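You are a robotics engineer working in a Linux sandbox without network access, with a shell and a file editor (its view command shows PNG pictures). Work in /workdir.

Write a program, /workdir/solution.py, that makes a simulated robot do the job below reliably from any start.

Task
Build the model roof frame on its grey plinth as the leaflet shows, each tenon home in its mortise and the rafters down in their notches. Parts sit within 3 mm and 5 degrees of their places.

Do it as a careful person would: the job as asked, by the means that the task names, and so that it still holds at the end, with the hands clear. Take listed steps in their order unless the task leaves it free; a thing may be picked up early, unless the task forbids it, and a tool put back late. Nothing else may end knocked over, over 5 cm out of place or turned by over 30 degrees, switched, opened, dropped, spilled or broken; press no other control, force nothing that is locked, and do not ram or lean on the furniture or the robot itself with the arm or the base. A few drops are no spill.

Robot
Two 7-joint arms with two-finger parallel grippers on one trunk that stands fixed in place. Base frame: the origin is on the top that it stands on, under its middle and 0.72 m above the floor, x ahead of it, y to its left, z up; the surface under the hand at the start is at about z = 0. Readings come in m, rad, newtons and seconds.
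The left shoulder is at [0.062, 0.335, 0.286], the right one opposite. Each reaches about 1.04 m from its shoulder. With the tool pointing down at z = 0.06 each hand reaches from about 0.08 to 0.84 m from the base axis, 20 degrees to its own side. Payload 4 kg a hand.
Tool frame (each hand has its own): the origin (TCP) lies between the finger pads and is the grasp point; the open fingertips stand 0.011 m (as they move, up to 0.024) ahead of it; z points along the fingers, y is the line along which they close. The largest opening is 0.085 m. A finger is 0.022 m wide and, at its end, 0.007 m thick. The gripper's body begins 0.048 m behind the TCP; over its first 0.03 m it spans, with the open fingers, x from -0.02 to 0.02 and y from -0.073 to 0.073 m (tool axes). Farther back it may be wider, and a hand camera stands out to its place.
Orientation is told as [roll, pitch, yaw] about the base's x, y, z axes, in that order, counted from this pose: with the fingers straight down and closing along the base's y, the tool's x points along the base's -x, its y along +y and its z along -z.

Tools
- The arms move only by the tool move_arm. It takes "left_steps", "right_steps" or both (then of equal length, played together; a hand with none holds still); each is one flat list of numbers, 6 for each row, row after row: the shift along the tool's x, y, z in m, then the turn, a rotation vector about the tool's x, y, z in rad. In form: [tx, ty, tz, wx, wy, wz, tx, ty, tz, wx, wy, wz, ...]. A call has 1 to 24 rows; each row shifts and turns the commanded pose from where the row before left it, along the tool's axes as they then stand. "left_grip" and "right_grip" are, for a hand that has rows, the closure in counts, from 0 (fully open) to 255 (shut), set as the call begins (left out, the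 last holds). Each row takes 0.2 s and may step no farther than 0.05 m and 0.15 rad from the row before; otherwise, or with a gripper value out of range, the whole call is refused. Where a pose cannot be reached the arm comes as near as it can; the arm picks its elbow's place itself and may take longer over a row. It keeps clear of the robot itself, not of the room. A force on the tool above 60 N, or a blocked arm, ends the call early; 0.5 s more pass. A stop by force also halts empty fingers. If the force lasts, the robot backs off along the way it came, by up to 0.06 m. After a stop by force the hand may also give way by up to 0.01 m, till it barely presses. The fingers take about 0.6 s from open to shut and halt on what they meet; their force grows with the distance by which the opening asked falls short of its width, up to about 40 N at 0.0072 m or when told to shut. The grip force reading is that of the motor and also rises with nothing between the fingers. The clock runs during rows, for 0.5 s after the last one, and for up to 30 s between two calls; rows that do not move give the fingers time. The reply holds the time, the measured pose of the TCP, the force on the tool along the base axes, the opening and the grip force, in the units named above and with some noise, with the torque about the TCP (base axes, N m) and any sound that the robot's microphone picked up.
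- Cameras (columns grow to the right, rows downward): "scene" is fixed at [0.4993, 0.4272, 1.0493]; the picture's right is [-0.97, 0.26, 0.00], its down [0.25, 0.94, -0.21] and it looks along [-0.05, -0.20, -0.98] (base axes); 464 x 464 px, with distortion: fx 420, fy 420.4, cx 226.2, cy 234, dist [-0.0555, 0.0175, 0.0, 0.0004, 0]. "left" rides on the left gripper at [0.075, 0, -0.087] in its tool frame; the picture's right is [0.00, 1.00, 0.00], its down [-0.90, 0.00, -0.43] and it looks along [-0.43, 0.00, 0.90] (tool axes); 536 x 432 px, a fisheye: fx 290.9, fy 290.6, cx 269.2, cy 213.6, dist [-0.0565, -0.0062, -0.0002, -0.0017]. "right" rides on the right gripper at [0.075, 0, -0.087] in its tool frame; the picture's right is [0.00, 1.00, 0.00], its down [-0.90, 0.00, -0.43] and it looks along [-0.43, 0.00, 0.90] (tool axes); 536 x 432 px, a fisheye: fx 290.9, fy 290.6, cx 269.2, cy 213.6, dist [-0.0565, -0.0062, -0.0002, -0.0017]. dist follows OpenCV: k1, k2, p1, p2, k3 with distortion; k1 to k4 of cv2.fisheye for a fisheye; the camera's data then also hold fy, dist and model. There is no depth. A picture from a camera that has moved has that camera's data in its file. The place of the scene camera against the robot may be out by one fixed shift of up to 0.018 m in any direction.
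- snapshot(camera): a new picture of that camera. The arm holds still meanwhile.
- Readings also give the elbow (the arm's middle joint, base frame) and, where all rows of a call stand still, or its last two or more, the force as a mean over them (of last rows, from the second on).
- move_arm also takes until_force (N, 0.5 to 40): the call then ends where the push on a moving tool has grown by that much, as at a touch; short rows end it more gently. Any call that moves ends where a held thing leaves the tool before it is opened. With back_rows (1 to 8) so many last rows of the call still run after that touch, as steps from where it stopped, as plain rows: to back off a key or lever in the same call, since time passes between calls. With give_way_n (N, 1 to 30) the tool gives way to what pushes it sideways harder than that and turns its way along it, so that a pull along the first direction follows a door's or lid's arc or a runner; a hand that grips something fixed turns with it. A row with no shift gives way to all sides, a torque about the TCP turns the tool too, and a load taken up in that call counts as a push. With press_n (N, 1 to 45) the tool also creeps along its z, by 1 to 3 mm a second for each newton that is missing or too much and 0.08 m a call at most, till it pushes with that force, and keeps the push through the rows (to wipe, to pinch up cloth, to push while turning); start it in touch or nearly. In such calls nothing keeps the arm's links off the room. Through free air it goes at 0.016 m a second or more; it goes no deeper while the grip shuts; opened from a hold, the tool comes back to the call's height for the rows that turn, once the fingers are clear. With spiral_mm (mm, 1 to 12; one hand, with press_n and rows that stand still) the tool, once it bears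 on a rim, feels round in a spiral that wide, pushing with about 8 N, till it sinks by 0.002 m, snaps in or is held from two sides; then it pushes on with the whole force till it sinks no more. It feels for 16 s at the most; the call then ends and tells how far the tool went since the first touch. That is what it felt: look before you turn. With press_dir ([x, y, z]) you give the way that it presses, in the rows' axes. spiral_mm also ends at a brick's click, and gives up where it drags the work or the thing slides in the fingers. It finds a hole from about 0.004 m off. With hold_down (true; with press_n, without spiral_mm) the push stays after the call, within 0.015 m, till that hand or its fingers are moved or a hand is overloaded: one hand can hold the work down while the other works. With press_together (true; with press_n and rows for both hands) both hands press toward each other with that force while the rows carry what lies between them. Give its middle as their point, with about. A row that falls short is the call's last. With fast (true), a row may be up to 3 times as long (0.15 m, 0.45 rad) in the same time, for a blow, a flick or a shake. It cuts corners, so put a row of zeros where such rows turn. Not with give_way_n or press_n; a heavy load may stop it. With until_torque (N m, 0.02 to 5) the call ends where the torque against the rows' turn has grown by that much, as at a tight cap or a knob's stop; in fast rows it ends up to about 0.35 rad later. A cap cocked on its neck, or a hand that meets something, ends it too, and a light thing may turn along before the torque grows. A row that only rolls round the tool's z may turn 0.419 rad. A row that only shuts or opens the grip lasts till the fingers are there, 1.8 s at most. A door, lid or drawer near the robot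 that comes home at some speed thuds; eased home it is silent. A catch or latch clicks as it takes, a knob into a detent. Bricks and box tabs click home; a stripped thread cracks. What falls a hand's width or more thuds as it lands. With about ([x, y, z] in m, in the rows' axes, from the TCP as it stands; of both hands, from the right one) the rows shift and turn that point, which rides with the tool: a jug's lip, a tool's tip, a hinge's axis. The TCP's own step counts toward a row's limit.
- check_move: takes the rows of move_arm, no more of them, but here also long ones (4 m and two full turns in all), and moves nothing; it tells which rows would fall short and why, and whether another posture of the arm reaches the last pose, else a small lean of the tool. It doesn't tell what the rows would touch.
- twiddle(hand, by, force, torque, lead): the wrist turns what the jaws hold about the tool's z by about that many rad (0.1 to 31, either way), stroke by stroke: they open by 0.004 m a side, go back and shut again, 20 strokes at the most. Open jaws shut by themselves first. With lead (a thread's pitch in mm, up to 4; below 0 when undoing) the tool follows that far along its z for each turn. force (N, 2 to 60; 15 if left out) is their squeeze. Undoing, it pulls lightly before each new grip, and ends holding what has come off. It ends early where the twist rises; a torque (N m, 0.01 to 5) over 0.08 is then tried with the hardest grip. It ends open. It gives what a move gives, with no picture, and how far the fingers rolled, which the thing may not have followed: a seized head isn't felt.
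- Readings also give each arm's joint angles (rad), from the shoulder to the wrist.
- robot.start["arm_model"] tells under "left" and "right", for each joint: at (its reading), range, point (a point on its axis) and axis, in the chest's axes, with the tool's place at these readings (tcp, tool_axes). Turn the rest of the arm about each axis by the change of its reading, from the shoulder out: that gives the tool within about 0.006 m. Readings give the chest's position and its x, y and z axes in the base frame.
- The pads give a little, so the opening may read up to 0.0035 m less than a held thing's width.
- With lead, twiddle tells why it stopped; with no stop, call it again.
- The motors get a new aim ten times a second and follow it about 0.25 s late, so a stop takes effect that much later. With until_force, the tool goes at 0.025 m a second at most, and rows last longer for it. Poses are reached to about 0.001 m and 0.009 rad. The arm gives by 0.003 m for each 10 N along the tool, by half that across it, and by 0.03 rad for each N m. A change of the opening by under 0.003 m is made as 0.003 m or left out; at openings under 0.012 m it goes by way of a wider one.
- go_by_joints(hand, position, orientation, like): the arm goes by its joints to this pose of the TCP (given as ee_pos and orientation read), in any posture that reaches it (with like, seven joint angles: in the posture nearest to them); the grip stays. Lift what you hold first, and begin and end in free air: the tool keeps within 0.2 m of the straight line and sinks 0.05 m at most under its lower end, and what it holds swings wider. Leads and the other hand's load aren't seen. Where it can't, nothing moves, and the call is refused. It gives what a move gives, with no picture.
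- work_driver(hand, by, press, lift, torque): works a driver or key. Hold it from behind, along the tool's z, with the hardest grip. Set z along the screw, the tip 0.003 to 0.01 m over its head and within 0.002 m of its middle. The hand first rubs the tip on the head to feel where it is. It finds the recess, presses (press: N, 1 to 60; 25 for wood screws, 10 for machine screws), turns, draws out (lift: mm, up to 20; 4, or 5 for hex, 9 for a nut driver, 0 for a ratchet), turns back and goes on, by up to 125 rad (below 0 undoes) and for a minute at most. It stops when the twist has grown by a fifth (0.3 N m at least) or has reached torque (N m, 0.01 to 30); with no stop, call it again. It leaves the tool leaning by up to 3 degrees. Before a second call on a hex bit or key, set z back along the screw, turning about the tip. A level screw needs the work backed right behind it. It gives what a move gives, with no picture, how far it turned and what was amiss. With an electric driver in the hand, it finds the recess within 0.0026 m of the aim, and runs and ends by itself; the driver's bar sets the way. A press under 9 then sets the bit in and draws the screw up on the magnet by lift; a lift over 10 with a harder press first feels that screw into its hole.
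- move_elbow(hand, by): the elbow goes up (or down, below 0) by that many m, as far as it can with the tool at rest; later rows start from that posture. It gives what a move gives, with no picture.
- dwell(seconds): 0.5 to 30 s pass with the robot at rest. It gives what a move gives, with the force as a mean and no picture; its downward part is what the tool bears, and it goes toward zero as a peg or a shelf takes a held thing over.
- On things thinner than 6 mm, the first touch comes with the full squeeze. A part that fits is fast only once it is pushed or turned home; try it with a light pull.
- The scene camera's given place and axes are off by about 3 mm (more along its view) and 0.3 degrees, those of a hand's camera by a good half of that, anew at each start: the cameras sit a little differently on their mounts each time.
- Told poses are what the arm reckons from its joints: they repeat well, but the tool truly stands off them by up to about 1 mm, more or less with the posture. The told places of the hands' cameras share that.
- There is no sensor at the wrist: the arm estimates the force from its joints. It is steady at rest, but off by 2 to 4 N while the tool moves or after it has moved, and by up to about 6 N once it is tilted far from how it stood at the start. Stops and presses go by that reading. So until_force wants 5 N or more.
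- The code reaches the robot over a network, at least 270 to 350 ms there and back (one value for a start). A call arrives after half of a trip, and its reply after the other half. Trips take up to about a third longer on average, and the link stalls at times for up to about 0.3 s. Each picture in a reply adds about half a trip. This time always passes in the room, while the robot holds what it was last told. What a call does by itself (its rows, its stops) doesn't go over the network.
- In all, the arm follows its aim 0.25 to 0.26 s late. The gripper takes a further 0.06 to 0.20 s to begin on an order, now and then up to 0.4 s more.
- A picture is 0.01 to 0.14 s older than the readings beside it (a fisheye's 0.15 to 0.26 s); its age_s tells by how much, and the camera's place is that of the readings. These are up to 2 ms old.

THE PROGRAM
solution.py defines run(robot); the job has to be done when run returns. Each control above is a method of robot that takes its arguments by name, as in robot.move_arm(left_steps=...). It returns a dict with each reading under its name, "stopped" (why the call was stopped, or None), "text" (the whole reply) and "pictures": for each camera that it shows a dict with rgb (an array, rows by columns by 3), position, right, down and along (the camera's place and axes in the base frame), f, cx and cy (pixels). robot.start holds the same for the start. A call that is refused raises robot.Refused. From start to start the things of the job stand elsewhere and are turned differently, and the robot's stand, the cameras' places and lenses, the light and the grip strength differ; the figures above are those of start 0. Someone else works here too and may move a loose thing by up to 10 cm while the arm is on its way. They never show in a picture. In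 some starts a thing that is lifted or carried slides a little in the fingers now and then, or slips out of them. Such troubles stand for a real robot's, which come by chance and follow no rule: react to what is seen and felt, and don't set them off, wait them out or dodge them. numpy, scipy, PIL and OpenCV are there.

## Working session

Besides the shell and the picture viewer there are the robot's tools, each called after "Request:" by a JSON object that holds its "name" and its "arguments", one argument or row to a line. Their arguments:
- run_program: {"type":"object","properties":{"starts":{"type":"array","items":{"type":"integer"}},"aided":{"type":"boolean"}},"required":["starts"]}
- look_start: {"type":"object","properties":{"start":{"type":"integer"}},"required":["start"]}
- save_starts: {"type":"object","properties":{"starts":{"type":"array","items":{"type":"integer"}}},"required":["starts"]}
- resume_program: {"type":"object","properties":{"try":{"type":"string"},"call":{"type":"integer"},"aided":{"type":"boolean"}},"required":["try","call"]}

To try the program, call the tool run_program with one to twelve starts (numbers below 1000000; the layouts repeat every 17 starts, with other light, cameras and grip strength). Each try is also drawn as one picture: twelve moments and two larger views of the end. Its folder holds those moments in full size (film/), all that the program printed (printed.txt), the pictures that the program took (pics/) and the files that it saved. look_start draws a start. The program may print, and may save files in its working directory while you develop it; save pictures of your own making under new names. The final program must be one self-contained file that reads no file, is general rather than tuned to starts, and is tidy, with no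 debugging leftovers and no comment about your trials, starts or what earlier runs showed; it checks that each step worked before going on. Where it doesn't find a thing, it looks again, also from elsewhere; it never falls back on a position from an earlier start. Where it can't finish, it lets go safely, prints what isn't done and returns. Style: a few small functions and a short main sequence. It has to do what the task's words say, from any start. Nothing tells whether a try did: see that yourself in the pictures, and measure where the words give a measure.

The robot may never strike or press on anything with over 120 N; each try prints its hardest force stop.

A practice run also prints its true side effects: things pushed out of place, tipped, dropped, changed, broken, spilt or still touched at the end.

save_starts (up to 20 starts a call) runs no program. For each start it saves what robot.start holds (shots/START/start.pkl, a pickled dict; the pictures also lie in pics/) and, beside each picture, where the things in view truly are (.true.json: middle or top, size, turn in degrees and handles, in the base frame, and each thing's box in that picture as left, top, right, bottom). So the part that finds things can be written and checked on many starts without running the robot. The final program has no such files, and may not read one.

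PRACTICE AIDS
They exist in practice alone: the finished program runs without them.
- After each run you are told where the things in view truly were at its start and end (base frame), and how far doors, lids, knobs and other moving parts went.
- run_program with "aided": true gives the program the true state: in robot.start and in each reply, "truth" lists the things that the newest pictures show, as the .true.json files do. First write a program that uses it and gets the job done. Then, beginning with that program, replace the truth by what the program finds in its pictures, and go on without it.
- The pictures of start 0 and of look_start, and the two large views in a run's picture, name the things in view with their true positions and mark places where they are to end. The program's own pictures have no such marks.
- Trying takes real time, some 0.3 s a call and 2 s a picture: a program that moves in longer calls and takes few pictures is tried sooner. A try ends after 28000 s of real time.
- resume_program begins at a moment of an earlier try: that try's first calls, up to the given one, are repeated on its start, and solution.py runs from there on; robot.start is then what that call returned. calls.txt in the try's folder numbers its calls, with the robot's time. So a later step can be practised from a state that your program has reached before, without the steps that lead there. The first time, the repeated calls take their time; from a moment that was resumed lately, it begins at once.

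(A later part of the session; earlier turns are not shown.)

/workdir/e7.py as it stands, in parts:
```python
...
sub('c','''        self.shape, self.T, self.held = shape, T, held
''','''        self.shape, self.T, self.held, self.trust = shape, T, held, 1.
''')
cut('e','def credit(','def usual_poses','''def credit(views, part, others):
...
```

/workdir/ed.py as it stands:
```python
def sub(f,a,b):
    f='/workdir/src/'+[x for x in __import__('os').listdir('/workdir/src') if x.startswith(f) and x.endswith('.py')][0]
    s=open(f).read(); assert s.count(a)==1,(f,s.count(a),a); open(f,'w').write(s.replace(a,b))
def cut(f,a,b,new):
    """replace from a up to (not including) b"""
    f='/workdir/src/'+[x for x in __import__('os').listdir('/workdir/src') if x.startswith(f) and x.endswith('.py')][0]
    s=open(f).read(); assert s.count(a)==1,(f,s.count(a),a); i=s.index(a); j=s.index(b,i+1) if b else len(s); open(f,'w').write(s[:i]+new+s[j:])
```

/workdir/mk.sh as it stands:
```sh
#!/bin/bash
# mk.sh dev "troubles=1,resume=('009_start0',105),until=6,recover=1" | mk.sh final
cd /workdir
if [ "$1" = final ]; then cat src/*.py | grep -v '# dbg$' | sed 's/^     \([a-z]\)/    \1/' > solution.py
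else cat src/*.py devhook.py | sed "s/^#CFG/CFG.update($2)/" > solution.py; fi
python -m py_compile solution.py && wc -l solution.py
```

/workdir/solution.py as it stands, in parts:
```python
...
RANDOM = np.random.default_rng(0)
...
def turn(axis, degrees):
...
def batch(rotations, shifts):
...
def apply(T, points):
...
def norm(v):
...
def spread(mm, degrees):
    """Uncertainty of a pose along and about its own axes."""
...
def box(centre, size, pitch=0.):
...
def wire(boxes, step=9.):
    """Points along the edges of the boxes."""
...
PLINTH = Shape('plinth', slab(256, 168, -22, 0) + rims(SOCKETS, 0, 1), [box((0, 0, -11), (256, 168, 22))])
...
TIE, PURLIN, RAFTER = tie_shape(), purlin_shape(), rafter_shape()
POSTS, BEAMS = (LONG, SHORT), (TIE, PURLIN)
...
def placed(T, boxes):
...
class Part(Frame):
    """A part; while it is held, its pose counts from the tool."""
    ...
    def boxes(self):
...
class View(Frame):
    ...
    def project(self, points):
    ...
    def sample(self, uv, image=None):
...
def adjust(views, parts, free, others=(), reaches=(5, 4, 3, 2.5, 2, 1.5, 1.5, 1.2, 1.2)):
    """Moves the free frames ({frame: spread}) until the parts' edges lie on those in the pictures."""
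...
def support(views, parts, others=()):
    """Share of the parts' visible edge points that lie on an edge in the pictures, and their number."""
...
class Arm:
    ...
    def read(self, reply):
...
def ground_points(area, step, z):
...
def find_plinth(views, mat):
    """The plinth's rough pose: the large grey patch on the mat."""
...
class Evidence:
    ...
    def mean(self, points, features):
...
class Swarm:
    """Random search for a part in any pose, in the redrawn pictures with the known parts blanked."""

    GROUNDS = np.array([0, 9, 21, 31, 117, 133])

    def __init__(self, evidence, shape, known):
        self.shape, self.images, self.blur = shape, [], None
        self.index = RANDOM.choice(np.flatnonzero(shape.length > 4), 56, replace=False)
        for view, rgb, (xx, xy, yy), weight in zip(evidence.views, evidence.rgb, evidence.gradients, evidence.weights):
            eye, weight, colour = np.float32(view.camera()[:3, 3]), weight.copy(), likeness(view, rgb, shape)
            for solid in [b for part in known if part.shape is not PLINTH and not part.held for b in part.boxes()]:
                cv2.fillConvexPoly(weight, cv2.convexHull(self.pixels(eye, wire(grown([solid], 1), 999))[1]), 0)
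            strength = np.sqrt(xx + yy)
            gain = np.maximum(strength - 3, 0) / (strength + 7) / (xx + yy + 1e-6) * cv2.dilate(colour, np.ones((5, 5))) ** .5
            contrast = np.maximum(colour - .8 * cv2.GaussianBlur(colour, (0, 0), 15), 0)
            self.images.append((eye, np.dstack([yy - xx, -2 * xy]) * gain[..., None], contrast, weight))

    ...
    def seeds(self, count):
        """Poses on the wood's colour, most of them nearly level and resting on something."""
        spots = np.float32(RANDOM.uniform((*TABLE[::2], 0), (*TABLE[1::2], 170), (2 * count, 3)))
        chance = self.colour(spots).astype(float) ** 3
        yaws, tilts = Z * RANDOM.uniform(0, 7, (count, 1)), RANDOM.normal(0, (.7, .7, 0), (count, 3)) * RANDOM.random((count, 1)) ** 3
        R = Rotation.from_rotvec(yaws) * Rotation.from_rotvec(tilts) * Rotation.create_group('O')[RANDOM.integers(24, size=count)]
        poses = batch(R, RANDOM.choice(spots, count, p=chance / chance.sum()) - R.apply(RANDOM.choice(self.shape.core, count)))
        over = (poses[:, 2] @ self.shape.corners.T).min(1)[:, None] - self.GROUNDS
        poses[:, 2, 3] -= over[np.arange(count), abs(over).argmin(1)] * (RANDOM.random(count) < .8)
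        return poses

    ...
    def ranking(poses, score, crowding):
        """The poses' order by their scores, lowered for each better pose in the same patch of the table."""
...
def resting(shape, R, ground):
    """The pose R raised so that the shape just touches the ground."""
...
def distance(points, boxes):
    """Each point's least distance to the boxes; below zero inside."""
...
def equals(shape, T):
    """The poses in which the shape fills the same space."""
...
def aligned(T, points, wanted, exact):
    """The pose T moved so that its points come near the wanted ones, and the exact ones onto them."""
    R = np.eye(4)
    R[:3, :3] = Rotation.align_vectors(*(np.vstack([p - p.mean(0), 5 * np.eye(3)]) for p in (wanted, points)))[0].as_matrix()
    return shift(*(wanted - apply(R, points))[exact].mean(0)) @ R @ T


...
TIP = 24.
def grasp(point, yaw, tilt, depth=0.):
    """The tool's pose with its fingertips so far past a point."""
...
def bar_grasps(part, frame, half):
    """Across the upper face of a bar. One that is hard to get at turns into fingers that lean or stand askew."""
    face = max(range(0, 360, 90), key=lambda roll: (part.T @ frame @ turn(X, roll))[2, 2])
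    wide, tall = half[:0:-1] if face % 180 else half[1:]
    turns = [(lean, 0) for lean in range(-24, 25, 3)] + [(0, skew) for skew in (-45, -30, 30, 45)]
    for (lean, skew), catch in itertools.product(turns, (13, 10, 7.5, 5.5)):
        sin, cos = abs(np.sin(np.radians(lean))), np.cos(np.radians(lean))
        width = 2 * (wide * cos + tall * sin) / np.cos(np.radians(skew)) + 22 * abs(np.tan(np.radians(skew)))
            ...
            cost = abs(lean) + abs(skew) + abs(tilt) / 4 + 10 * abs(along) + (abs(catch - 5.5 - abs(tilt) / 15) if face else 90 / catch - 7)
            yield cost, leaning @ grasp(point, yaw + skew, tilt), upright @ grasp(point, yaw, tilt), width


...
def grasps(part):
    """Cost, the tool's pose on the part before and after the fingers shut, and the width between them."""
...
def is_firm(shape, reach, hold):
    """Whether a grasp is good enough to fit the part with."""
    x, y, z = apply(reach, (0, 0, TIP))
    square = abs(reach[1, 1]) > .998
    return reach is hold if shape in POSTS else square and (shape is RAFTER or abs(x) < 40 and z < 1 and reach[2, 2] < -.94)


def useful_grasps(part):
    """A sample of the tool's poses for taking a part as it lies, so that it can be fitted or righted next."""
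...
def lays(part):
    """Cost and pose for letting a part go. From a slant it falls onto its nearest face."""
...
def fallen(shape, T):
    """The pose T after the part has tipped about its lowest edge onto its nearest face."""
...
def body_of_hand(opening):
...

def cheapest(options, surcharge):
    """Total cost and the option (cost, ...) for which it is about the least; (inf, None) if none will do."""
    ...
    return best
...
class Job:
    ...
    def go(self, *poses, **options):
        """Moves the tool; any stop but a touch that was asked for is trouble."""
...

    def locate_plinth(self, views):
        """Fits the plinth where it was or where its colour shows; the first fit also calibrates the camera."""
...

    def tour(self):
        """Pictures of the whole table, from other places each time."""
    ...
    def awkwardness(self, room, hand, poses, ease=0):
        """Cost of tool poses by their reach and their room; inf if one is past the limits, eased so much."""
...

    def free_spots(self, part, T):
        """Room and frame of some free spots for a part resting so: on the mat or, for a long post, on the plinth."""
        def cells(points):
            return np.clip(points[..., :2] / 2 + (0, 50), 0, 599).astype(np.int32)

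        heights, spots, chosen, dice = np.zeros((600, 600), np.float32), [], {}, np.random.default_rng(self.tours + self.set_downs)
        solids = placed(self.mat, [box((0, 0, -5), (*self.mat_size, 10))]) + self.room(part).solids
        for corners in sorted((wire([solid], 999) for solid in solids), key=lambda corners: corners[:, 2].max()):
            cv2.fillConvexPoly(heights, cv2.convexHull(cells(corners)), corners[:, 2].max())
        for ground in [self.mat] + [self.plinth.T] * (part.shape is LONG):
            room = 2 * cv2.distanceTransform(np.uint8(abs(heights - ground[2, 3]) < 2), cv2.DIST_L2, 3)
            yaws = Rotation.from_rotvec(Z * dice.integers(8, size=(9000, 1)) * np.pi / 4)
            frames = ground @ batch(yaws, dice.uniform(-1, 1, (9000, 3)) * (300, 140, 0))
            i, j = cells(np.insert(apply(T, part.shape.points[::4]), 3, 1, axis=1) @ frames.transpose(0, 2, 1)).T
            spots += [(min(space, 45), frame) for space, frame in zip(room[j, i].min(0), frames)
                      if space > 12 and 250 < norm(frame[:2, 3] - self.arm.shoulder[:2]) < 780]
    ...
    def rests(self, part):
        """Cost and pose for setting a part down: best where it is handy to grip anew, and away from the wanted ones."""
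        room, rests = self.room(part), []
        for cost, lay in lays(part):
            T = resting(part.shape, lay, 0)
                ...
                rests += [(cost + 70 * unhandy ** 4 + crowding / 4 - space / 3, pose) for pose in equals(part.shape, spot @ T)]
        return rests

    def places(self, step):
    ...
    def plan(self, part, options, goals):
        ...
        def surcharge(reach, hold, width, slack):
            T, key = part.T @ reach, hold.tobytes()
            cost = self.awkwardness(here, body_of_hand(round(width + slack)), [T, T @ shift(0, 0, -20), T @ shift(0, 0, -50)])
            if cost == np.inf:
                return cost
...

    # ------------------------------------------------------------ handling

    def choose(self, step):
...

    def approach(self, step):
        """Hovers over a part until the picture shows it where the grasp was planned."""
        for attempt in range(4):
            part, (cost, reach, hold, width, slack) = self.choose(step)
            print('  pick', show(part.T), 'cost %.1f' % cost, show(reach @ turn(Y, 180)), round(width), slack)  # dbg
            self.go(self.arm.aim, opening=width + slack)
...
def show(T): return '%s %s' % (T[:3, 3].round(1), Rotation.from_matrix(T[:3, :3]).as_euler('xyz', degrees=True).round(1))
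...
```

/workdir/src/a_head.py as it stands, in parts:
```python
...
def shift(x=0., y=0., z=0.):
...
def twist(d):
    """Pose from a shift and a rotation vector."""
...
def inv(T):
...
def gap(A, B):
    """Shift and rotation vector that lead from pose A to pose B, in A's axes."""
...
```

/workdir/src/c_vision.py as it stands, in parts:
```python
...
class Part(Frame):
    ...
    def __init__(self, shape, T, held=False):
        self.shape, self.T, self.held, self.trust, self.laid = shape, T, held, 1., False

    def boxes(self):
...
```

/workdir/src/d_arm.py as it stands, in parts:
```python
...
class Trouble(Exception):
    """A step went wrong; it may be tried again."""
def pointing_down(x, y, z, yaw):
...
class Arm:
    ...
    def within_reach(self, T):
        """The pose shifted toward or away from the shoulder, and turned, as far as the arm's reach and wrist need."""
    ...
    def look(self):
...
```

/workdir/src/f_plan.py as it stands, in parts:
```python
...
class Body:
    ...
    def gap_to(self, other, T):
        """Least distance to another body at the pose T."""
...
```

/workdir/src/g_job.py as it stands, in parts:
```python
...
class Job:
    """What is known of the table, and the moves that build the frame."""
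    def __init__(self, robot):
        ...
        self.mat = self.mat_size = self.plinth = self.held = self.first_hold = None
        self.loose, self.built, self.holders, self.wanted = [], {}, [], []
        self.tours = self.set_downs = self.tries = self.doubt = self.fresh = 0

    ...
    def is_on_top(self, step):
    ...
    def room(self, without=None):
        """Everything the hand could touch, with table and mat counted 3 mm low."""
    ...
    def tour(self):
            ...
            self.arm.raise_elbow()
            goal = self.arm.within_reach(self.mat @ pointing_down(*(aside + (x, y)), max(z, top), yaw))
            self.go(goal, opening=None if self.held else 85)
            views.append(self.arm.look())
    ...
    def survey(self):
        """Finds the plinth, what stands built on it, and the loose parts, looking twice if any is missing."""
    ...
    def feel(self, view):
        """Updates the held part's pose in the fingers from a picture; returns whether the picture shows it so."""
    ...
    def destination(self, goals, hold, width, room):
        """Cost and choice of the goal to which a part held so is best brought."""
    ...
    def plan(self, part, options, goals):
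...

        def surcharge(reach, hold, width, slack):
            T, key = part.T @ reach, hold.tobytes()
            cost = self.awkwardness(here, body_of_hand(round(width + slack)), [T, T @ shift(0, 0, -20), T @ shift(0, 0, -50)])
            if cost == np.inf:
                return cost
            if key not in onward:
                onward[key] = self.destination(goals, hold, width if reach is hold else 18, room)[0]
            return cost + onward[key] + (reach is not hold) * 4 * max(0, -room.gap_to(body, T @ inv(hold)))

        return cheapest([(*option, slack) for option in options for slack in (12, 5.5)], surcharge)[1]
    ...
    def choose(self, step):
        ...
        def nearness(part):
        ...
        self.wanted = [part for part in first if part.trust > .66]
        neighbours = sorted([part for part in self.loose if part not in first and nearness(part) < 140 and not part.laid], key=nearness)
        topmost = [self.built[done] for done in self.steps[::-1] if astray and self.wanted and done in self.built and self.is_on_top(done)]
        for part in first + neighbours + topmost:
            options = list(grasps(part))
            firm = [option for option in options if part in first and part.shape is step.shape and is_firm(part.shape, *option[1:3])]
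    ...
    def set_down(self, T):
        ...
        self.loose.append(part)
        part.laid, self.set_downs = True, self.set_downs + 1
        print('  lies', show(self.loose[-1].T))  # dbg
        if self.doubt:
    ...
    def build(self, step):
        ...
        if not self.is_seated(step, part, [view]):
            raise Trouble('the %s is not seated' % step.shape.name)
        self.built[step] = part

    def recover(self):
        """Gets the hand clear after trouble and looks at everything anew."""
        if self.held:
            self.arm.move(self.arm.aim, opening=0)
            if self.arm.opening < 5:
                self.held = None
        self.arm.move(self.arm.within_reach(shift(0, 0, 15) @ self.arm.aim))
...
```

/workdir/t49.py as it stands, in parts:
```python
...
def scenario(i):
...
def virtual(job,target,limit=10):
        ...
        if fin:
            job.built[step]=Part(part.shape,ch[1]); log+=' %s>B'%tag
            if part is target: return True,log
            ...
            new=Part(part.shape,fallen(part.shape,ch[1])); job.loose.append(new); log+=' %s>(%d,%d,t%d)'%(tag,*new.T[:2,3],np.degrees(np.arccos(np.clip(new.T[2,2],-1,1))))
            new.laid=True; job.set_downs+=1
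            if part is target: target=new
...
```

```bash
cd /workdir; cat > e1.py <<'E'
from ed import *
sub('g','''        def surcharge(reach, hold, width, slack):
''','''        def sweep(T):
            """Cost of what the part shoves as it turns to the pose T; it may not touch anything that stands tall."""
            poses = [part.T @ twist(share * gap(part.T, T)) for share in (.33, .67, 1)]
            low, high = (min(room.gap_to(body, shift(0, 0, z) @ pose) for pose in poses) for z in (0, 25))
            return np.inf if high < -2 else 4 * max(0, -low)

        def surcharge(reach, hold, width, slack):
''')
sub('g','''            return cost + onward[key] + (reach is not hold) * 4 * max(0, -room.gap_to(body, T @ inv(hold)))
''','''            return cost + onward[key] + (0 if reach is hold else sweep(T @ inv(hold)))
''')
sub('g','''        neighbours = sorted([part for part in self.loose if part not in first and nearness(part) < 140 and not part.laid], key=nearness)
        topmost = [self.built[done] for done in self.steps[::-1] if astray and self.wanted and done in self.built and self.is_on_top(done)]
        for part in first + neighbours + topmost:
''','''        in_way = {part: nearness(part) for part in self.loose if part not in first and part not in self.moved}
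        if astray and self.wanted:
            in_way.update({self.built[done]: 60 for done in self.steps[::-1] if done in self.built and self.is_on_top(done)})
        for part in first + sorted([part for part in in_way if in_way[part] < 140], key=in_way.get):
''')
sub('g','''        self.loose, self.built, self.holders, self.wanted = [], {}, [], []
''','''        self.loose, self.built, self.holders, self.wanted, self.moved = [], {}, [], [], []
''')
sub('g','''        part.laid, self.set_downs = True, self.set_downs + 1
''','''        self.moved.append(part)
        self.set_downs += 1
''')
sub('g','''            raise Trouble('the %s is not seated' % step.shape.name)
        self.built[step] = part
''','''            raise Trouble('the %s is not seated' % step.shape.name)
        self.built[step], self.moved = part, []
''')
sub('c','''        self.shape, self.T, self.held, self.trust, self.laid = shape, T, held, 1., False
''','''        self.shape, self.T, self.held, self.trust = shape, T, held, 1.
''')
sub('g','''        """Gets the hand clear after trouble and looks at everything anew."""
''','''        """Gets the hand clear after trouble and looks at everything anew, unless a badly held part has to go down first."""
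''')
sub('g','''        if self.held:
            self.feel(self.arm.look())
        self.survey()
''','''        if not self.held or self.feel(self.arm.look()):
            self.survey()
''')
sub('g','''            goal = self.arm.within_reach(self.mat @ pointing_down(*(aside + (x, y)), max(z, top), yaw))
''','''            x, y = (aside + (x, y)) * (1, .4 if self.held else 1)
            goal = self.arm.within_reach(self.mat @ pointing_down(x, y, max(z, top), yaw))
''')
E
python e1.py; sed -i 's/new.laid=True; job.set_downs+=1/job.moved.append(new); job.set_downs+=1/; s/job.built\[step\]=Part(part.shape,ch\[1\]); log/job.built[step]=Part(part.shape,ch[1]); job.moved=[]; log/' t49.py; grep -n laid *.py | grep -v '^solution\|keep_\|^e1' | head; cat t32.py; cat t54.py; ./mk.sh dev "troubles=10"
```

```text
from t9 import *
import dev; dev.STATE={"n":0}
def load_job(run,n):
    d=pickle.load(open(f'runs/{run}/saves.pkl','rb')); s=d['saves'][n]; job=Job(Fake(d['start'])); un=lambda p:p and Part(SH[p[0]],p[1],p[2])
    job.arm.read(s['last']); job.arm.aim=s['aim']; job.arm.mount.T=s['mount']; job.arm.mount.white=s['white']
    job.mat,job.mat_size,job.plinth,job.held,job.holders=s['mat'],s['mat_size'],un(s['plinth']),un(s['held']),s['holders']
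    job.holders=[b for p in map(un,d['saves'][min(d['saves'])]['loose']) for b in holder_boxes(p)] if run<'018' else job.holders
    job.first_hold=s['first_hold']; job.tries=s.get('tries',2); job.built={job.steps[i]:un(p) for i,p in s['built']}; job.loose=[un(p) for p in s['loose']]
    return job
if __name__=='__main__':
    job=load_job('016_start20',229); room=job.room(); h=inv(job.held.T); hand=body_of_hand(21)
    for c,T,roll in job.rests(job.held):
        P=T@h
        print('%.0f'%c,show(T),roll,'|',show(P@turn(Y,180)),'%.2f'%P[2,2],np.round(job.arm.posture(P)),np.round(job.arm.posture(shift(0,0,45)@P)),'%.1f'%(room.gap_to(hand,P)))
    job=load_job('016_start20',221); part=[p for p in job.loose if p.shape is PURLIN][0]
    for c,T,roll in job.rests(part)[::4]: print(c,show(T))
    c,(_,reach,hold,w,sl)=job.plan(job.steps[10],part); print(c,show(hold@turn(Y,180))); d=job.destination(None,hold,18,job.room(part),job.rests(part)); print(d[0],show(d[1][1]),job.arm.posture(d[1][1]@hold),job.room(part).gap_to(hand,d[1][1]@hold))
    print(job.robot.start['arm_model']['left']['range'])
# planning-only run of whole builds from each run's first survey
from t49 import *
for run in sys.argv[1:]:
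    d=pickle.load(open(f'runs/{run}/saves.pkl','rb')); job=load_job(run,min(d['saves'])); t=time.time(); out=''
    while job.to_do:
        with contextlib.redirect_stdout(io.StringIO()):
            try: ok,log=virtual(job,None,6)
            except IndexError: break
        out+=log
        if 'LOOP' not in log or out.count('(')>8: break
    print(run,int(run.split('start')[1])%17,len(job.built),out.replace(' LOOP','').replace('>B',''),'%ds'%(time.time()-t),flush=True)
1622 solution.py
```

```bash
cd /workdir; cat > e1.py <<'E'
from ed import *
sub('g','''        if not self.held or self.feel(self.arm.look()):
            self.survey()
''','''        if self.held and not self.feel(self.arm.look()) and self.tries:
            self.tries = 0
        else:
            self.survey()
''')
E
python e1.py; ./mk.sh dev "troubles=10"; ls runs | tr '\n' ' '; ls *.txt /tmp/*.txt 2>/dev/null; (timeout 560 python t54.py 025_start100 025_start101 025_start102 025_start103 024_start53 024_start44 024_start63 024_start43 > /tmp/a.txt 2>&1 &  timeout 560 python t49.py x 0 1 69 215 > /tmp/b.txt 2>&1; wait); cat /tmp/a.txt /tmp/b.txt
```

```text
1624 solution.py
003_start0 004_start0 005_start0 006_start1 006_start3 006_start4 007_start11 007_start12 007_start13 007_start16 008_start0 008_start2 009_start0 009_start4 010_start4 011_start4 012_start16 012_start2 013_start22 013_start26 014_start18 014_start29 014_start30 014_start33 015_start34 015_start39 016_start20 016_start28 016_start31 016_start35 017_start24 017_start25 017_start37 017_start52 018_start21 018_start23 019_start21 020_start38 020_start40 021_start46 021_start47 022_start47 023_start49 023_start50 024_start43 024_start44 024_start53 024_start63 025_start100 025_start101 025_start102 025_start103 o46a.txt
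o46b.txt
o49a.txt
o49b.txt
o49c.txt
o49p.txt
o49r.txt
o49t.txt
o54.txt
025_start100 15 15  l l l l t t n n s s n>(626,304,t0) n r r r r 6s
025_start101 16 15  l l l l t t n n>(586,291,t0) n s s n>(739,273,t0) n r r r r 10s
025_start102 0 15  l l l l t t n n s s n>(680,327,t0) n r r r r 13s
025_start103 1 15  l l l l t t>(722,269,t90) t>(554,335,t0) t n n>(577,333,t0) n s s n>(779,248,t0) n r r r r 22s
024_start53 2 15  l l l l t t n n s s n>(718,321,t0) n r r r r 7s
024_start44 10 15  l l l l t t n n s s n>(690,326,t0) n r r r r 7s
024_start63 12 15  l l l l t>(457,316,t0) t t>(408,321,t0) t n n s s n>(662,312,t0) n r r r r 22s
024_start43 9 15  l l l l t t n n>(594,305,t0) n s s n>(743,298,t0) n r r r r 11s
```

```bash
cd /workdir; cat > e1.py <<'E'
from ed import *
sub('g','''            if cost == np.inf:
                return cost
            if key not in onward:
                onward[key] = self.destination(goals, hold, width if reach is hold else 18, room)[0]
            return cost + onward[key] + (0 if reach is hold else sweep(T @ inv(hold)))
''','''            if cost < np.inf and reach is not hold:
                cost += sweep(T @ inv(hold))
            if cost < np.inf and key not in onward:
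                onward[key] = self.destination(goals, hold, width if reach is hold else 18, room)[0]
            return cost + onward.get(key, 0)
''')
E
python e1.py; grep -h ' 69 \| 215 ' o49*.txt; (timeout 400 python t49.py x 0 1 69 > /tmp/a.txt 2>&1 &  timeout 400 python t49.py x 0 1 215 > /tmp/b.txt 2>&1; wait); cat /tmp/a.txt /tmp/b.txt
```

```text
FAIL s 69 step 9 at [479 213  40] rel [-84   9] t89  r>(643,329,t0) s!>(764,161,t89) n!>(800,216,t0) t!>(727,166,t0) *s>(763,283,t90) t>B n>(800,216,t0) n>(800,216,t0) n>(829,214,t0) n>(800,216,t0) n>(800,216,t0) LOOP 366s
FAIL s 69 step 9 at [479 213  40] rel [-84   9] t89  r>(751,208,t0) r>(638,94,t0) s!>(355,167,t89) n!>(614,332,t0) t!>(779,265,t0) *s>(394,179,t90) t>(779,265,t0) t>(779,265,t0) t>(779,265,t0) t>(779,265,t0) LOOP 324s
OK   t 5 step 5 at [565 277  17] rel [ 69 116] t179  *t>(417,316,t90) *t>(574,305,t0) *t>B 11s
OK   t 109 step 4 at [542 215  39] rel [33 38] t0  *t>B 0s
FAIL t 215 step 5 at [400 195  17] rel [-157    2] t179  r>(533,319,t0) *t>(725,248,t180) *t>(721,164,t180) *t>(725,248,t180) *t>(721,164,t180) *t>(725,248,t180) *t>(721,164,t180) *t>(725,248,t180) *t>(721,164,t180) *t>(725,248,t180) LOOP 75s
FAIL t 215 step 5 at [400 195  17] rel [-157    2] t179  r>(613,311,t0) *t>(726,244,t180) *t>(724,243,t180) *t>(725,241,t180) *t>(728,256,t180) *t>(723,210,t180) *t>(727,253,t180) *t>(726,248,t180) *t>(726,254,t180) *t>(726,257,t180) LOOP 83s
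```

```bash
cd /workdir; cat > t55.py <<'E'
from t49 import *
import faulthandler; faulthandler.dump_traceback_later(100,exit=True)
job,part=scenario(int(sys.argv[1]))
oc=Job.plan
def plan(self,part,options,goals):
    t=time.time(); r=oc(self,part,options,goals); print('plan',part.shape.name,part.T[:3,3].round(),len(options),len(goals),r and round(r[0]),'%.1fs'%(time.time()-t),file=sys.stderr,flush=True); return r
Job.plan=plan
print(virtual(job,part))
E
python t55.py 215; uptime; ps aux --sort=-%cpu | head -5
```

```text
(False, ' r>(613,311,t0) *t>(726,244,t180) *t>(724,243,t180) *t>(725,241,t180) *t>(728,256,t180) *t>(723,210,t180) *t>(727,253,t180) *t>(726,248,t180) *t>(726,254,t180) *t>(726,257,t180) LOOP')
 23:11:11 up  1:55,  0 users,  load average: 0.98, 1.02, 1.00
USER       PID %CPU %MEM    VSZ   RSS TTY      STAT START   TIME COMMAND
root      1911  0.4  0.0      0     0 ?        I    21:26   0:26 [kdamond.0]
root         1  0.3  0.3  64864 12956 ?        S<Ll 21:15   0:21 /process_api --firecracker-init --addr 0.0.0.0:2024 --max-ws-buffer-size 32768 --block-local-connections --log-vsock-port 5002 --control-vsock-port 5001 --listen-vsock-port 2024 --tcp-readiness-only --auth-required
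plan tie beam [400. 195.  17.] 8232 138 None 41.9s
plan rafter pair [373. 165.  67.] 0 2 None 0.0s
plan rafter pair [373. 165.  67.] 646 74 0 0.1s
plan tie beam [400. 195.  17.] 0 2 None 0.0s
plan tie beam [400. 195.  17.] 8232 30 7 1.9s
plan tie beam [726. 245.  17.] 0 2 None 0.0s
plan tie beam [726. 245.  17.] 8232 24 5 2.6s
plan tie beam [724. 244.  17.] 0 2 None 0.0s
plan tie beam [724. 244.  17.] 8232 28 5 0.4s
plan tie beam [725. 242.  17.] 0 2 None 0.0s
plan tie beam [725. 242.  17.] 8232 28 3 0.6s
plan tie beam [728. 257.  17.] 0 2 None 0.0s
plan tie beam [728. 257.  17.] 8232 28 0 0.7s
plan tie beam [723. 210.  17.] 0 2 None 0.0s
plan tie beam [723. 210.  17.] 8232 32 3 0.9s
plan tie beam [727. 253.  17.] 0 2 None 0.0s
plan tie beam [727. 253.  17.] 8232 32 0 0.4s
plan tie beam [727. 249.  17.] 0 2 None 0.0s
plan tie beam [727. 249.  17.] 8232 24 0 0.5s
plan tie beam [727. 255.  17.] 0 2 None 0.0s
plan tie beam [727. 255.  17.] 8232 28 2 0.4s
```

```bash
cd /workdir; ./mk.sh final; awk 'length>120{print FILENAME":"NR": "length}' solution.py | wc -l; awk 'length>120' solution.py; python -m pyflakes solution.py 2>&1 | head; grep -n 'STATE\|CFG\|show(\|deg(\|restore\|checkpoint\|print(' solution.py
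```

```text
1508 solution.py
32
        top = self.shoulder[2] + (along * to_wrist[2] + np.sqrt(self.upper ** 2 - along ** 2) * norm(to_wrist[:2])) / span
            gain = np.maximum(strength - 3, 0) / (strength + 7) / (xx + yy + 1e-6) * cv2.dilate(colour, np.ones((5, 5))) ** .5
        points, tangents, *normals = (np.float32(a[self.index]) @ R for a in (shape.points, shape.tangents, shape.n1, shape.n2))
        yaws, tilts = Z * RANDOM.uniform(0, 7, (count, 1)), RANDOM.normal(0, (.7, .7, 0), (count, 3)) * RANDOM.random((count, 1)) ** 3
        R = Rotation.from_rotvec(yaws) * Rotation.from_rotvec(tilts) * Rotation.create_group('O')[RANDOM.integers(24, size=count)]
        poses = batch(R, RANDOM.choice(spots, count, p=chance / chance.sum()) - R.apply(RANDOM.choice(self.shape.core, count)))
        return poses @ frames @ batch(Rotation.from_rotvec(step[:, 3:] / lever + flip), step[:, :3] * (1 + halves / 40)) @ inv(frames)
        for blur, keep, mm, rounds in ((0, 15000, 10, 15), (3, 6000, 8, 25), (2, 2000, 6, 40), (1, 900, 5, 60), (1, 400, 5, 100)):
            order = self.ranking(poses, best, 10 / keep)[np.arange(keep) if keep > 2000 else np.arange(keep) ** 2 // keep]
    R[:3, :3] = Rotation.align_vectors(*(np.vstack([p - p.mean(0), 5 * np.eye(3)]) for p in (wanted, points)))[0].as_matrix()
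        for along, yaw, tilt in itertools.product(np.linspace(-.75, .75, 7) / (1 + abs(skew) / 90), (0, 180), range(-45, 46, 15)):
            cost = abs(lean) + abs(skew) + abs(tilt) / 4 + 10 * abs(along) + (abs(catch - 5.5 - abs(tilt) / 15) if face else 90 / catch - 7)
    for (leg, _), side, along, yaw, tilt in itertools.product(RAFTER.boxes[:2], (-90, 90), range(-40, 41, 16), (0, 180), range(-60, 61, 10)):
    return reach is hold if shape in POSTS else square and (shape is RAFTER or abs(x) < 40 and z < 1 and reach[2, 2] < -.94)
        return min(distance(apply(T, other.points), self.boxes).min(), distance(seen[near], other.boxes).min(initial=30))
            cover = [Part(p.shape, guess @ inv(old.T) @ p.T) for p in self.built.values()] + [self.held] * bool(self.held)
            adjust(views, [plinth], {plinth: spread((8, 8, .3), (.3, .3, 3)), **camera}, cover, (10, 8, 6, 5, 4, 3, 2, 2))
            adjust(views, [plinth], {plinth: spread((5, 5, .2), (.1, .1, 2)), **camera, **{v: spread(.5, .1) for v in views}}, cover)
        heights, spots, chosen, dice = np.zeros((600, 600), np.float32), [], {}, np.random.default_rng(self.tours + self.set_downs)
                crowding = max([0] + [180 - norm(spot[:2, 3] - other.T[:2, 3]) for other in self.wanted if other is not part])
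                rests += [(cost + 70 * unhandy ** 4 + crowding / 4 - space / 3, pose) for pose in equals(part.shape, spot @ T)]
            cost = self.awkwardness(here, body_of_hand(round(width + slack)), [T, T @ shift(0, 0, -20), T @ shift(0, 0, -50)])
            return min([distance(apply(part.T, part.shape.core), other.boxes()).min() for other in self.wanted], default=np.inf)
            return part.shape in POSTS and abs(part.T[2, 2]) > .9, abs(norm(part.T[:2, 3] - self.arm.shoulder[:2]) - 400)
        astray = [part for part in self.loose if (abs(apply(inv(self.plinth.T), part.T[:3, 3])[:2]) < PLINTH.high[:2]).all()]
            in_way.update({self.built[done]: 60 for done in self.steps[::-1] if done in self.built and self.is_on_top(done)})
            firm = [option for option in options if part in first and part.shape is step.shape and is_firm(part.shape, *option[1:3])]
        self.first_hold, self.tries, self.doubt = self.held.T, 2 * (part in self.loose and is_firm(part.shape, reach, hold)), 0
            if any(share < .4 and count > 20 for share, count in (support(views, [part], self.parts) for part in carriers)):
                self.go(tool(level * heights.mean() - 1, inside), tool(level * (-step.depth - 2), inside), until_force=10)
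            self.go(lifted, *[tool(over, sought, aside)] * 2, tool(np.where(sought, -4.5, over), sought, aside), step=10)
        """Gets the hand clear after trouble and looks at everything anew, unless a badly held part has to go down first."""
python3.13: No module named pyflakes
1503:            print('Trouble:', trouble)
1506:        return print('The frame is built.')
1508:    print('Not done:', ', '.join(step.shape.name for step in job.to_do) or 'the last check')
```

```bash
cd /workdir; cat > e1.py <<'E'
from ed import *
sub('d','''        top = self.shoulder[2] + (along * to_wrist[2] + np.sqrt(self.upper ** 2 - along ** 2) * norm(to_wrist[:2])) / span
''','''        across = np.sqrt(self.upper ** 2 - along ** 2)
        top = self.shoulder[2] + (along * to_wrist[2] + across * norm(to_wrist[:2])) / span
''')
sub('e','''            strength = np.sqrt(xx + yy)
            gain = np.maximum(strength - 3, 0) / (strength + 7) / (xx + yy + 1e-6) * cv2.dilate(colour, np.ones((5, 5))) ** .5
''','''            strength, near_wood = np.sqrt(xx + yy), cv2.dilate(colour, np.ones((5, 5))) ** .5
            gain = np.maximum(strength - 3, 0) / (strength + 7) / (xx + yy + 1e-6) * near_wood
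''')
sub('e','''        points, tangents, *normals = (np.float32(a[self.index]) @ R for a in (shape.points, shape.tangents, shape.n1, shape.n2))
''','''        vectors = shape.points, shape.tangents, shape.n1, shape.n2
        points, tangents, *normals = (np.float32(a[self.index]) @ R for a in vectors)
''')
cut('e','''        yaws, tilts = Z * RANDOM''','''        over = (poses''','''        yaws = Rotation.from_rotvec(Z * RANDOM.uniform(0, 7, (count, 1)))
        tilts = Rotation.from_rotvec(RANDOM.normal(0, (.7, .7, 0), (count, 3)) * RANDOM.random((count, 1)) ** 3)
        R = yaws * tilts * Rotation.create_group('O')[RANDOM.integers(24, size=count)]
        spots = RANDOM.choice(spots, count, p=chance / chance.sum())
        poses = batch(R, spots - R.apply(RANDOM.choice(self.shape.core, count)))
''')
sub('e','''        return poses @ frames @ batch(Rotation.from_rotvec(step[:, 3:] / lever + flip), step[:, :3] * (1 + halves / 40)) @ inv(frames)
''','''        change = batch(Rotation.from_rotvec(step[:, 3:] / lever + flip), step[:, :3] * (1 + halves / 40))
        return poses @ frames @ change @ inv(frames)
''')
sub('e','''    GROUNDS = np.array([0, 9, 21, 31, 117, 133])
''','''    GROUNDS = np.array([0, 9, 21, 31, 117, 133])
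    STAGES = (0, 15000, 10, 15), (3, 6000, 8, 25), (2, 2000, 6, 40), (1, 900, 5, 60), (1, 400, 5, 100)
''')
sub('e','''in ((0, 15000, 10, 15), (3, 6000, 8, 25), (2, 2000, 6, 40), (1, 900, 5, 60), (1, 400, 5, 100)):
''','''in self.STAGES:
''')
sub('e','''            order = self.ranking(poses, best, 10 / keep)[np.arange(keep) if keep > 2000 else np.arange(keep) ** 2 // keep]
''','''            ranks = np.arange(keep) if keep > 2000 else np.arange(keep) ** 2 // keep
            order = self.ranking(poses, best, 10 / keep)[ranks]
''')
sub('f','''    R = np.eye(4)
    R[:3, :3] = Rotation.align_vectors(*(np.vstack([p - p.mean(0), 5 * np.eye(3)]) for p in (wanted, points)))[0].as_matrix()
''','''    R, spokes = np.eye(4), [np.vstack([p - p.mean(0), 5 * np.eye(3)]) for p in (wanted, points)]
    R[:3, :3] = Rotation.align_vectors(*spokes)[0].as_matrix()
''')
cut('f','''        for along, yaw, tilt in itertools.product(np.linspace(-.75''','''            yield cost, leaning''','''        spots = np.linspace(-.75, .75, 7) / (1 + abs(skew) / 90)
        for along, yaw, tilt in itertools.product(spots, (0, 180), range(-45, 46, 15)):
            point = along * half[0], 0, tall * cos - wide * sin - catch + 11 * abs(np.sin(np.radians(tilt)))
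            cost = abs(lean) + abs(skew) + abs(tilt) / 4 + 10 * abs(along)
            cost += abs(catch - 5.5 - abs(tilt) / 15) if face else 90 / catch - 7
''')
sub('f','''    for (leg, _), side, along, yaw, tilt in itertools.product(RAFTER.boxes[:2], (-90, 90), range(-40, 41, 16), (0, 180), range(-60, 61, 10)):
        hold = leg @ turn(X, side) @ grasp((along, 0, 11 * abs(np.sin(np.radians(tilt))) - 4), yaw, tilt)
        yield 35 + 20 * hold[2, 2] + along * leg[0, 3] / 400, hold, hold, 16.4
''','''    for (leg, _), side, along in itertools.product(RAFTER.boxes[:2], (-90, 90), range(-40, 41, 16)):
        for yaw, tilt in itertools.product((0, 180), range(-60, 61, 10)):
            hold = leg @ turn(X, side) @ grasp((along, 0, 11 * abs(np.sin(np.radians(tilt))) - 4), yaw, tilt)
            yield 35 + 20 * hold[2, 2] + along * leg[0, 3] / 400, hold, hold, 16.4
''')
sub('f','''    x, y, z = apply(reach, (0, 0, TIP))
    square = abs(reach[1, 1]) > .998
    return reach is hold if shape in POSTS else square and (shape is RAFTER or abs(x) < 40 and z < 1 and reach[2, 2] < -.94)
''','''    if shape in POSTS:
        return reach is hold
    x, _, z = apply(reach, (0, 0, TIP))
    return abs(reach[1, 1]) > .998 and (shape is RAFTER or abs(x) < 40 and z < 1 and reach[2, 2] < -.94)
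''')
sub('f','''        return min(distance(apply(T, other.points), self.boxes).min(), distance(seen[near], other.boxes).min(initial=30))
''','''        return np.r_[distance(apply(T, other.points), self.boxes), distance(seen[near], other.boxes), 30].min()
''')
cut('g','''    def locate_plinth(self, views):''','''    def tour(self):''','''    def fit_plinth(self, views, guess):
        """The plinth near the guessed pose, or None. The first fit also calibrates the camera."""
        plinth, camera = Part(PLINTH, guess), {} if self.plinth else {self.arm.mount: spread(3, .5)}
        cover = [Part(part.shape, guess @ inv(self.plinth.T) @ part.T) for part in self.built.values()]
        cover += [self.held] * bool(self.held)
        rough = {plinth: spread((8, 8, .3), (.3, .3, 3)), **camera}
        fine = {plinth: spread((5, 5, .2), (.1, .1, 2)), **camera, **{view: spread(.5, .1) for view in views}}
        adjust(views, [plinth], rough, cover, (10, 8, 6, 5, 4, 3, 2, 2))
        adjust(views, [plinth], fine, cover)
        return plinth if support(views, [plinth], cover)[0] > .5 else None

    def locate_plinth(self, views):
        """Finds the plinth where it was or where its colour shows; its grey sets the white balance."""
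        guesses = ([self.plinth.T] if self.plinth else []) + list(find_plinth(views, self.mat) or [])[:1]
        plinth = next(filter(None, (self.fit_plinth(views, guess) for guess in guesses)), None)
        if not plinth:
            raise Trouble('the plinth is not in view')
        for part in self.built.values():
            part.T = plinth.T @ inv(self.plinth.T) @ part.T
        if not self.plinth:
            patch = apply(plinth.T, ground_points((-60, 60, -40, 20), 10, 0)).reshape(-1, 3)
            self.arm.mount.white = np.median(np.vstack([view.sample(view.project(patch)) for view in views]), 0)
        self.plinth = plinth

''')
cut('g','''    def free_spots(self, part, T):''','''        for ground in [self.mat]''','''    def free_spots(self, part, T):
        """Room and frame of some free spots for a part resting so: on the mat or, for a long post, on the plinth."""
        heights = height_map(placed(self.mat, [box((0, 0, -5), (*self.mat_size, 10))]) + self.room(part).solids)
        spots, chosen, dice = [], {}, np.random.default_rng(self.tours + self.set_downs)
''')
sub('f','''def cheapest(options, surcharge):''','''def cells(points):
    return np.clip(points[..., :2] / 2 + (0, 50), 0, 599).astype(np.int32)


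def height_map(boxes):
    """The top of the highest box over each 2 mm cell of the table."""
    heights = np.zeros((600, 600), np.float32)
    for corners in sorted((wire([solid], 999) for solid in boxes), key=lambda corners: corners[:, 2].max()):
        cv2.fillConvexPoly(heights, cv2.convexHull(cells(corners)), corners[:, 2].max())
    return heights


def cheapest(options, surcharge):''')
cut('g','''        room, rests = self.room(part), []
''','''        return rests
''','''        room, hand, rests = self.room(part), body_of_hand(24), []
        wanted = np.reshape([other.T[:2, 3] for other in self.wanted if other is not part], (-1, 2))
        for cost, lay in lays(part):
            T = resting(part.shape, lay, 0)
            tools = useful_grasps(Part(part.shape, fallen(part.shape, T)))
            for space, spot in self.free_spots(part, T):
                unhandy = np.mean([self.awkwardness(room, hand, [tool, tool @ shift(0, 0, -50)], -1) > 20
                                   for tool in spot @ tools])
                crowding = (180 - norm(spot[:2, 3] - wanted)).max(initial=0)
                total = cost + 70 * unhandy ** 4 + crowding / 4 - space / 3
                rests += [(total, pose) for pose in equals(part.shape, spot @ T)]
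''')
sub('g','''            T, key = part.T @ reach, hold.tobytes()
            cost = self.awkwardness(here, body_of_hand(round(width + slack)), [T, T @ shift(0, 0, -20), T @ shift(0, 0, -50)])
''','''            T, hand, key = part.T @ reach, body_of_hand(round(width + slack)), hold.tobytes()
            cost = self.awkwardness(here, hand, [T, T @ shift(0, 0, -20), T @ shift(0, 0, -50)])
''')
cut('g','''    # ------------------------------------------------------------ handling
''','''    def approach(self, step):''','''    def is_astray(self, part):
        return (abs(apply(inv(self.plinth.T), part.T[:3, 3])[:2]) < PLINTH.high[:2]).all()

    def in_the_way(self, first):
        """The parts that may keep the hand from the wanted ones, nearest first; over the plinth, built ones too."""
        def nearness(part):
            core = apply(part.T, part.shape.core)
            return min([distance(core, other.boxes()).min() for other in self.wanted], default=np.inf)

        apart = {part: nearness(part) for part in self.loose if part not in first + self.moved}
        if any(map(self.is_astray, self.wanted)):
            apart |= {self.built[step]: 60 for step in self.steps[::-1] if step in self.built and self.is_on_top(step)}
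        return sorted([part for part in apart if apart[part] < 140], key=apart.get)

    def choose(self, step):
        """The next part to take, and its grasp: one astray on the plinth, one for the step, or one in their way."""
        def turn_of(part):
            stands = part.shape in POSTS and abs(part.T[2, 2]) > .9
            return stands, abs(norm(part.T[:2, 3] - self.arm.shoulder[:2]) - 400)

        fitting = [part for part in self.loose if part.shape is step.shape]
        first = sorted(list(filter(self.is_astray, self.loose)) or fitting, key=turn_of)
        self.wanted = [part for part in first if part.trust > .66]
        for part in first + self.in_the_way(first):
            options, is_due = list(grasps(part)), part in first and part in fitting
            firm = [option for option in options if is_due and is_firm(part.shape, *option[1:3])]
            choice = self.plan(part, firm, self.places(step)) or self.plan(part, options, self.rests(part))
            if choice:
                return part, choice
        raise Trouble('no %s that can be taken' % step.shape.name)

    # ------------------------------------------------------------ handling

''')
sub('g','''        for attempt in range(4):
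            part, (cost, reach, hold, width, slack) = self.choose(step)
            print('  pick', show(part.T), 'cost %.1f' % cost,''','''        for _ in range(4):
            part, (_, reach, hold, width, slack) = self.choose(step)
            print('  pick', show(part.T), 'cost %.1f' % _,''')
sub('g','''        self.first_hold, self.tries, self.doubt = self.held.T, 2 * (part in self.loose and is_firm(part.shape, reach, hold)), 0
''','''        self.first_hold, self.doubt = self.held.T, 0
        self.tries = 2 if part in self.loose and is_firm(part.shape, reach, hold) else 0
''')
sub('g','''            if any(share < .4 and count > 20 for share, count in (support(views, [part], self.parts) for part in carriers)):
''','''            seen = [support(views, [part], self.parts) for part in carriers]
            if any(share < .4 and count > 20 for share, count in seen):
''')
sub('g','''                self.go(tool(level * heights.mean() - 1, inside), tool(level * (-step.depth - 2), inside), until_force=10)
''','''                home = tool(level * (-step.depth - 2), inside)
                self.go(tool(level * heights.mean() - 1, inside), home, until_force=10)
''')
sub('g','''            self.go(lifted, *[tool(over, sought, aside)] * 2, tool(np.where(sought, -4.5, over), sought, aside), step=10)
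''','''            above, dipped = tool(over, sought, aside), tool(np.where(sought, -4.5, over), sought, aside)
            self.go(lifted, above, above, dipped, step=10)
''')
sub('g','''"""Gets the hand clear after trouble and looks at everything anew, unless a badly held part has to go down first."""''','''"""Gets the hand clear after trouble and looks round anew, unless a badly held part has to go down first."""''')
E
python e1.py
for f in src/*.py; do python - "$f" <<'E'
import sys
s=open(sys.argv[1]).read().strip('\n'); open(sys.argv[1],'w').write(s+('\n' if 'h_main' in sys.argv[1] else '\n\n\n'))
E
done
./mk.sh final; awk 'length>120' solution.py; cat -s solution.py | wc -l; awk 'BEGIN{b=0}{if($0=="")b++; else {if(b>2)print NR; b=0}}' solution.py; tail -32 solution.py; ./mk.sh dev "troubles=10";  timeout 500 python t54.py 025_start101 025_start103 024_start63
```

```text
1541 solution.py
1450
            with contextlib.suppress(Trouble):
                self.build(self.steps[0])
        if self.held:
            arm.move(arm.within_reach(shift(0, 0, -arm.aim[2, 3]) @ arm.aim), until_force=8)
            arm.move(arm.aim, opening=arm.opening + 9)
        arm.move(arm.within_reach(shift(0, 0, 80) @ arm.aim))


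def park(arm):
    """Takes the idle arm up and out of the way."""
    arm.move(shift(0, 0, 380 - arm.aim[2, 3]) @ arm.aim, pointing_down(330, -230, 400, -20))


def run(robot):
    job, surveyed, patience = Job(robot), False, 40
    park(Arm(robot, 'right'))
    while patience > 0 and (job.to_do or not surveyed):
        left = len(job.to_do)
        try:
            if surveyed:
                job.build(job.to_do[0])
                surveyed, patience = bool(job.to_do), patience - (len(job.to_do) >= left)
            else:
                job.recover()
                surveyed = True
        except (Trouble, robot.Refused) as trouble:
            print('Trouble:', trouble)
            surveyed, patience = False, patience - 2
    if patience > 0:
        return print('The frame is built.')
    job.give_up()
    print('Not done:', ', '.join(step.shape.name for step in job.to_do) or 'the last check')
1657 solution.py
025_start101 16 15  l l l l t t n n>(586,291,t0) n s s n>(739,273,t0) n r r r r 10s
025_start103 1 15  l l l l t t>(722,269,t90) t>(554,335,t0) t n n>(543,330,t0) n s s n>(741,329,t0) n r r r r 22s
024_start63 12 15  l l l l t>(455,322,t0) t t>(408,321,t0) t n n s s n>(662,312,t0) n r r r r 22s
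```

```bash
cd /workdir; ./mk.sh final; cp solution.py keep_final1.py; cp -r src src_bak27; df -h /workdir | tail -1; du -sh runs
```

```text
1541 solution.py
/dev/vda        252G  3.0G   79G   4% /
1.5G	runs
```

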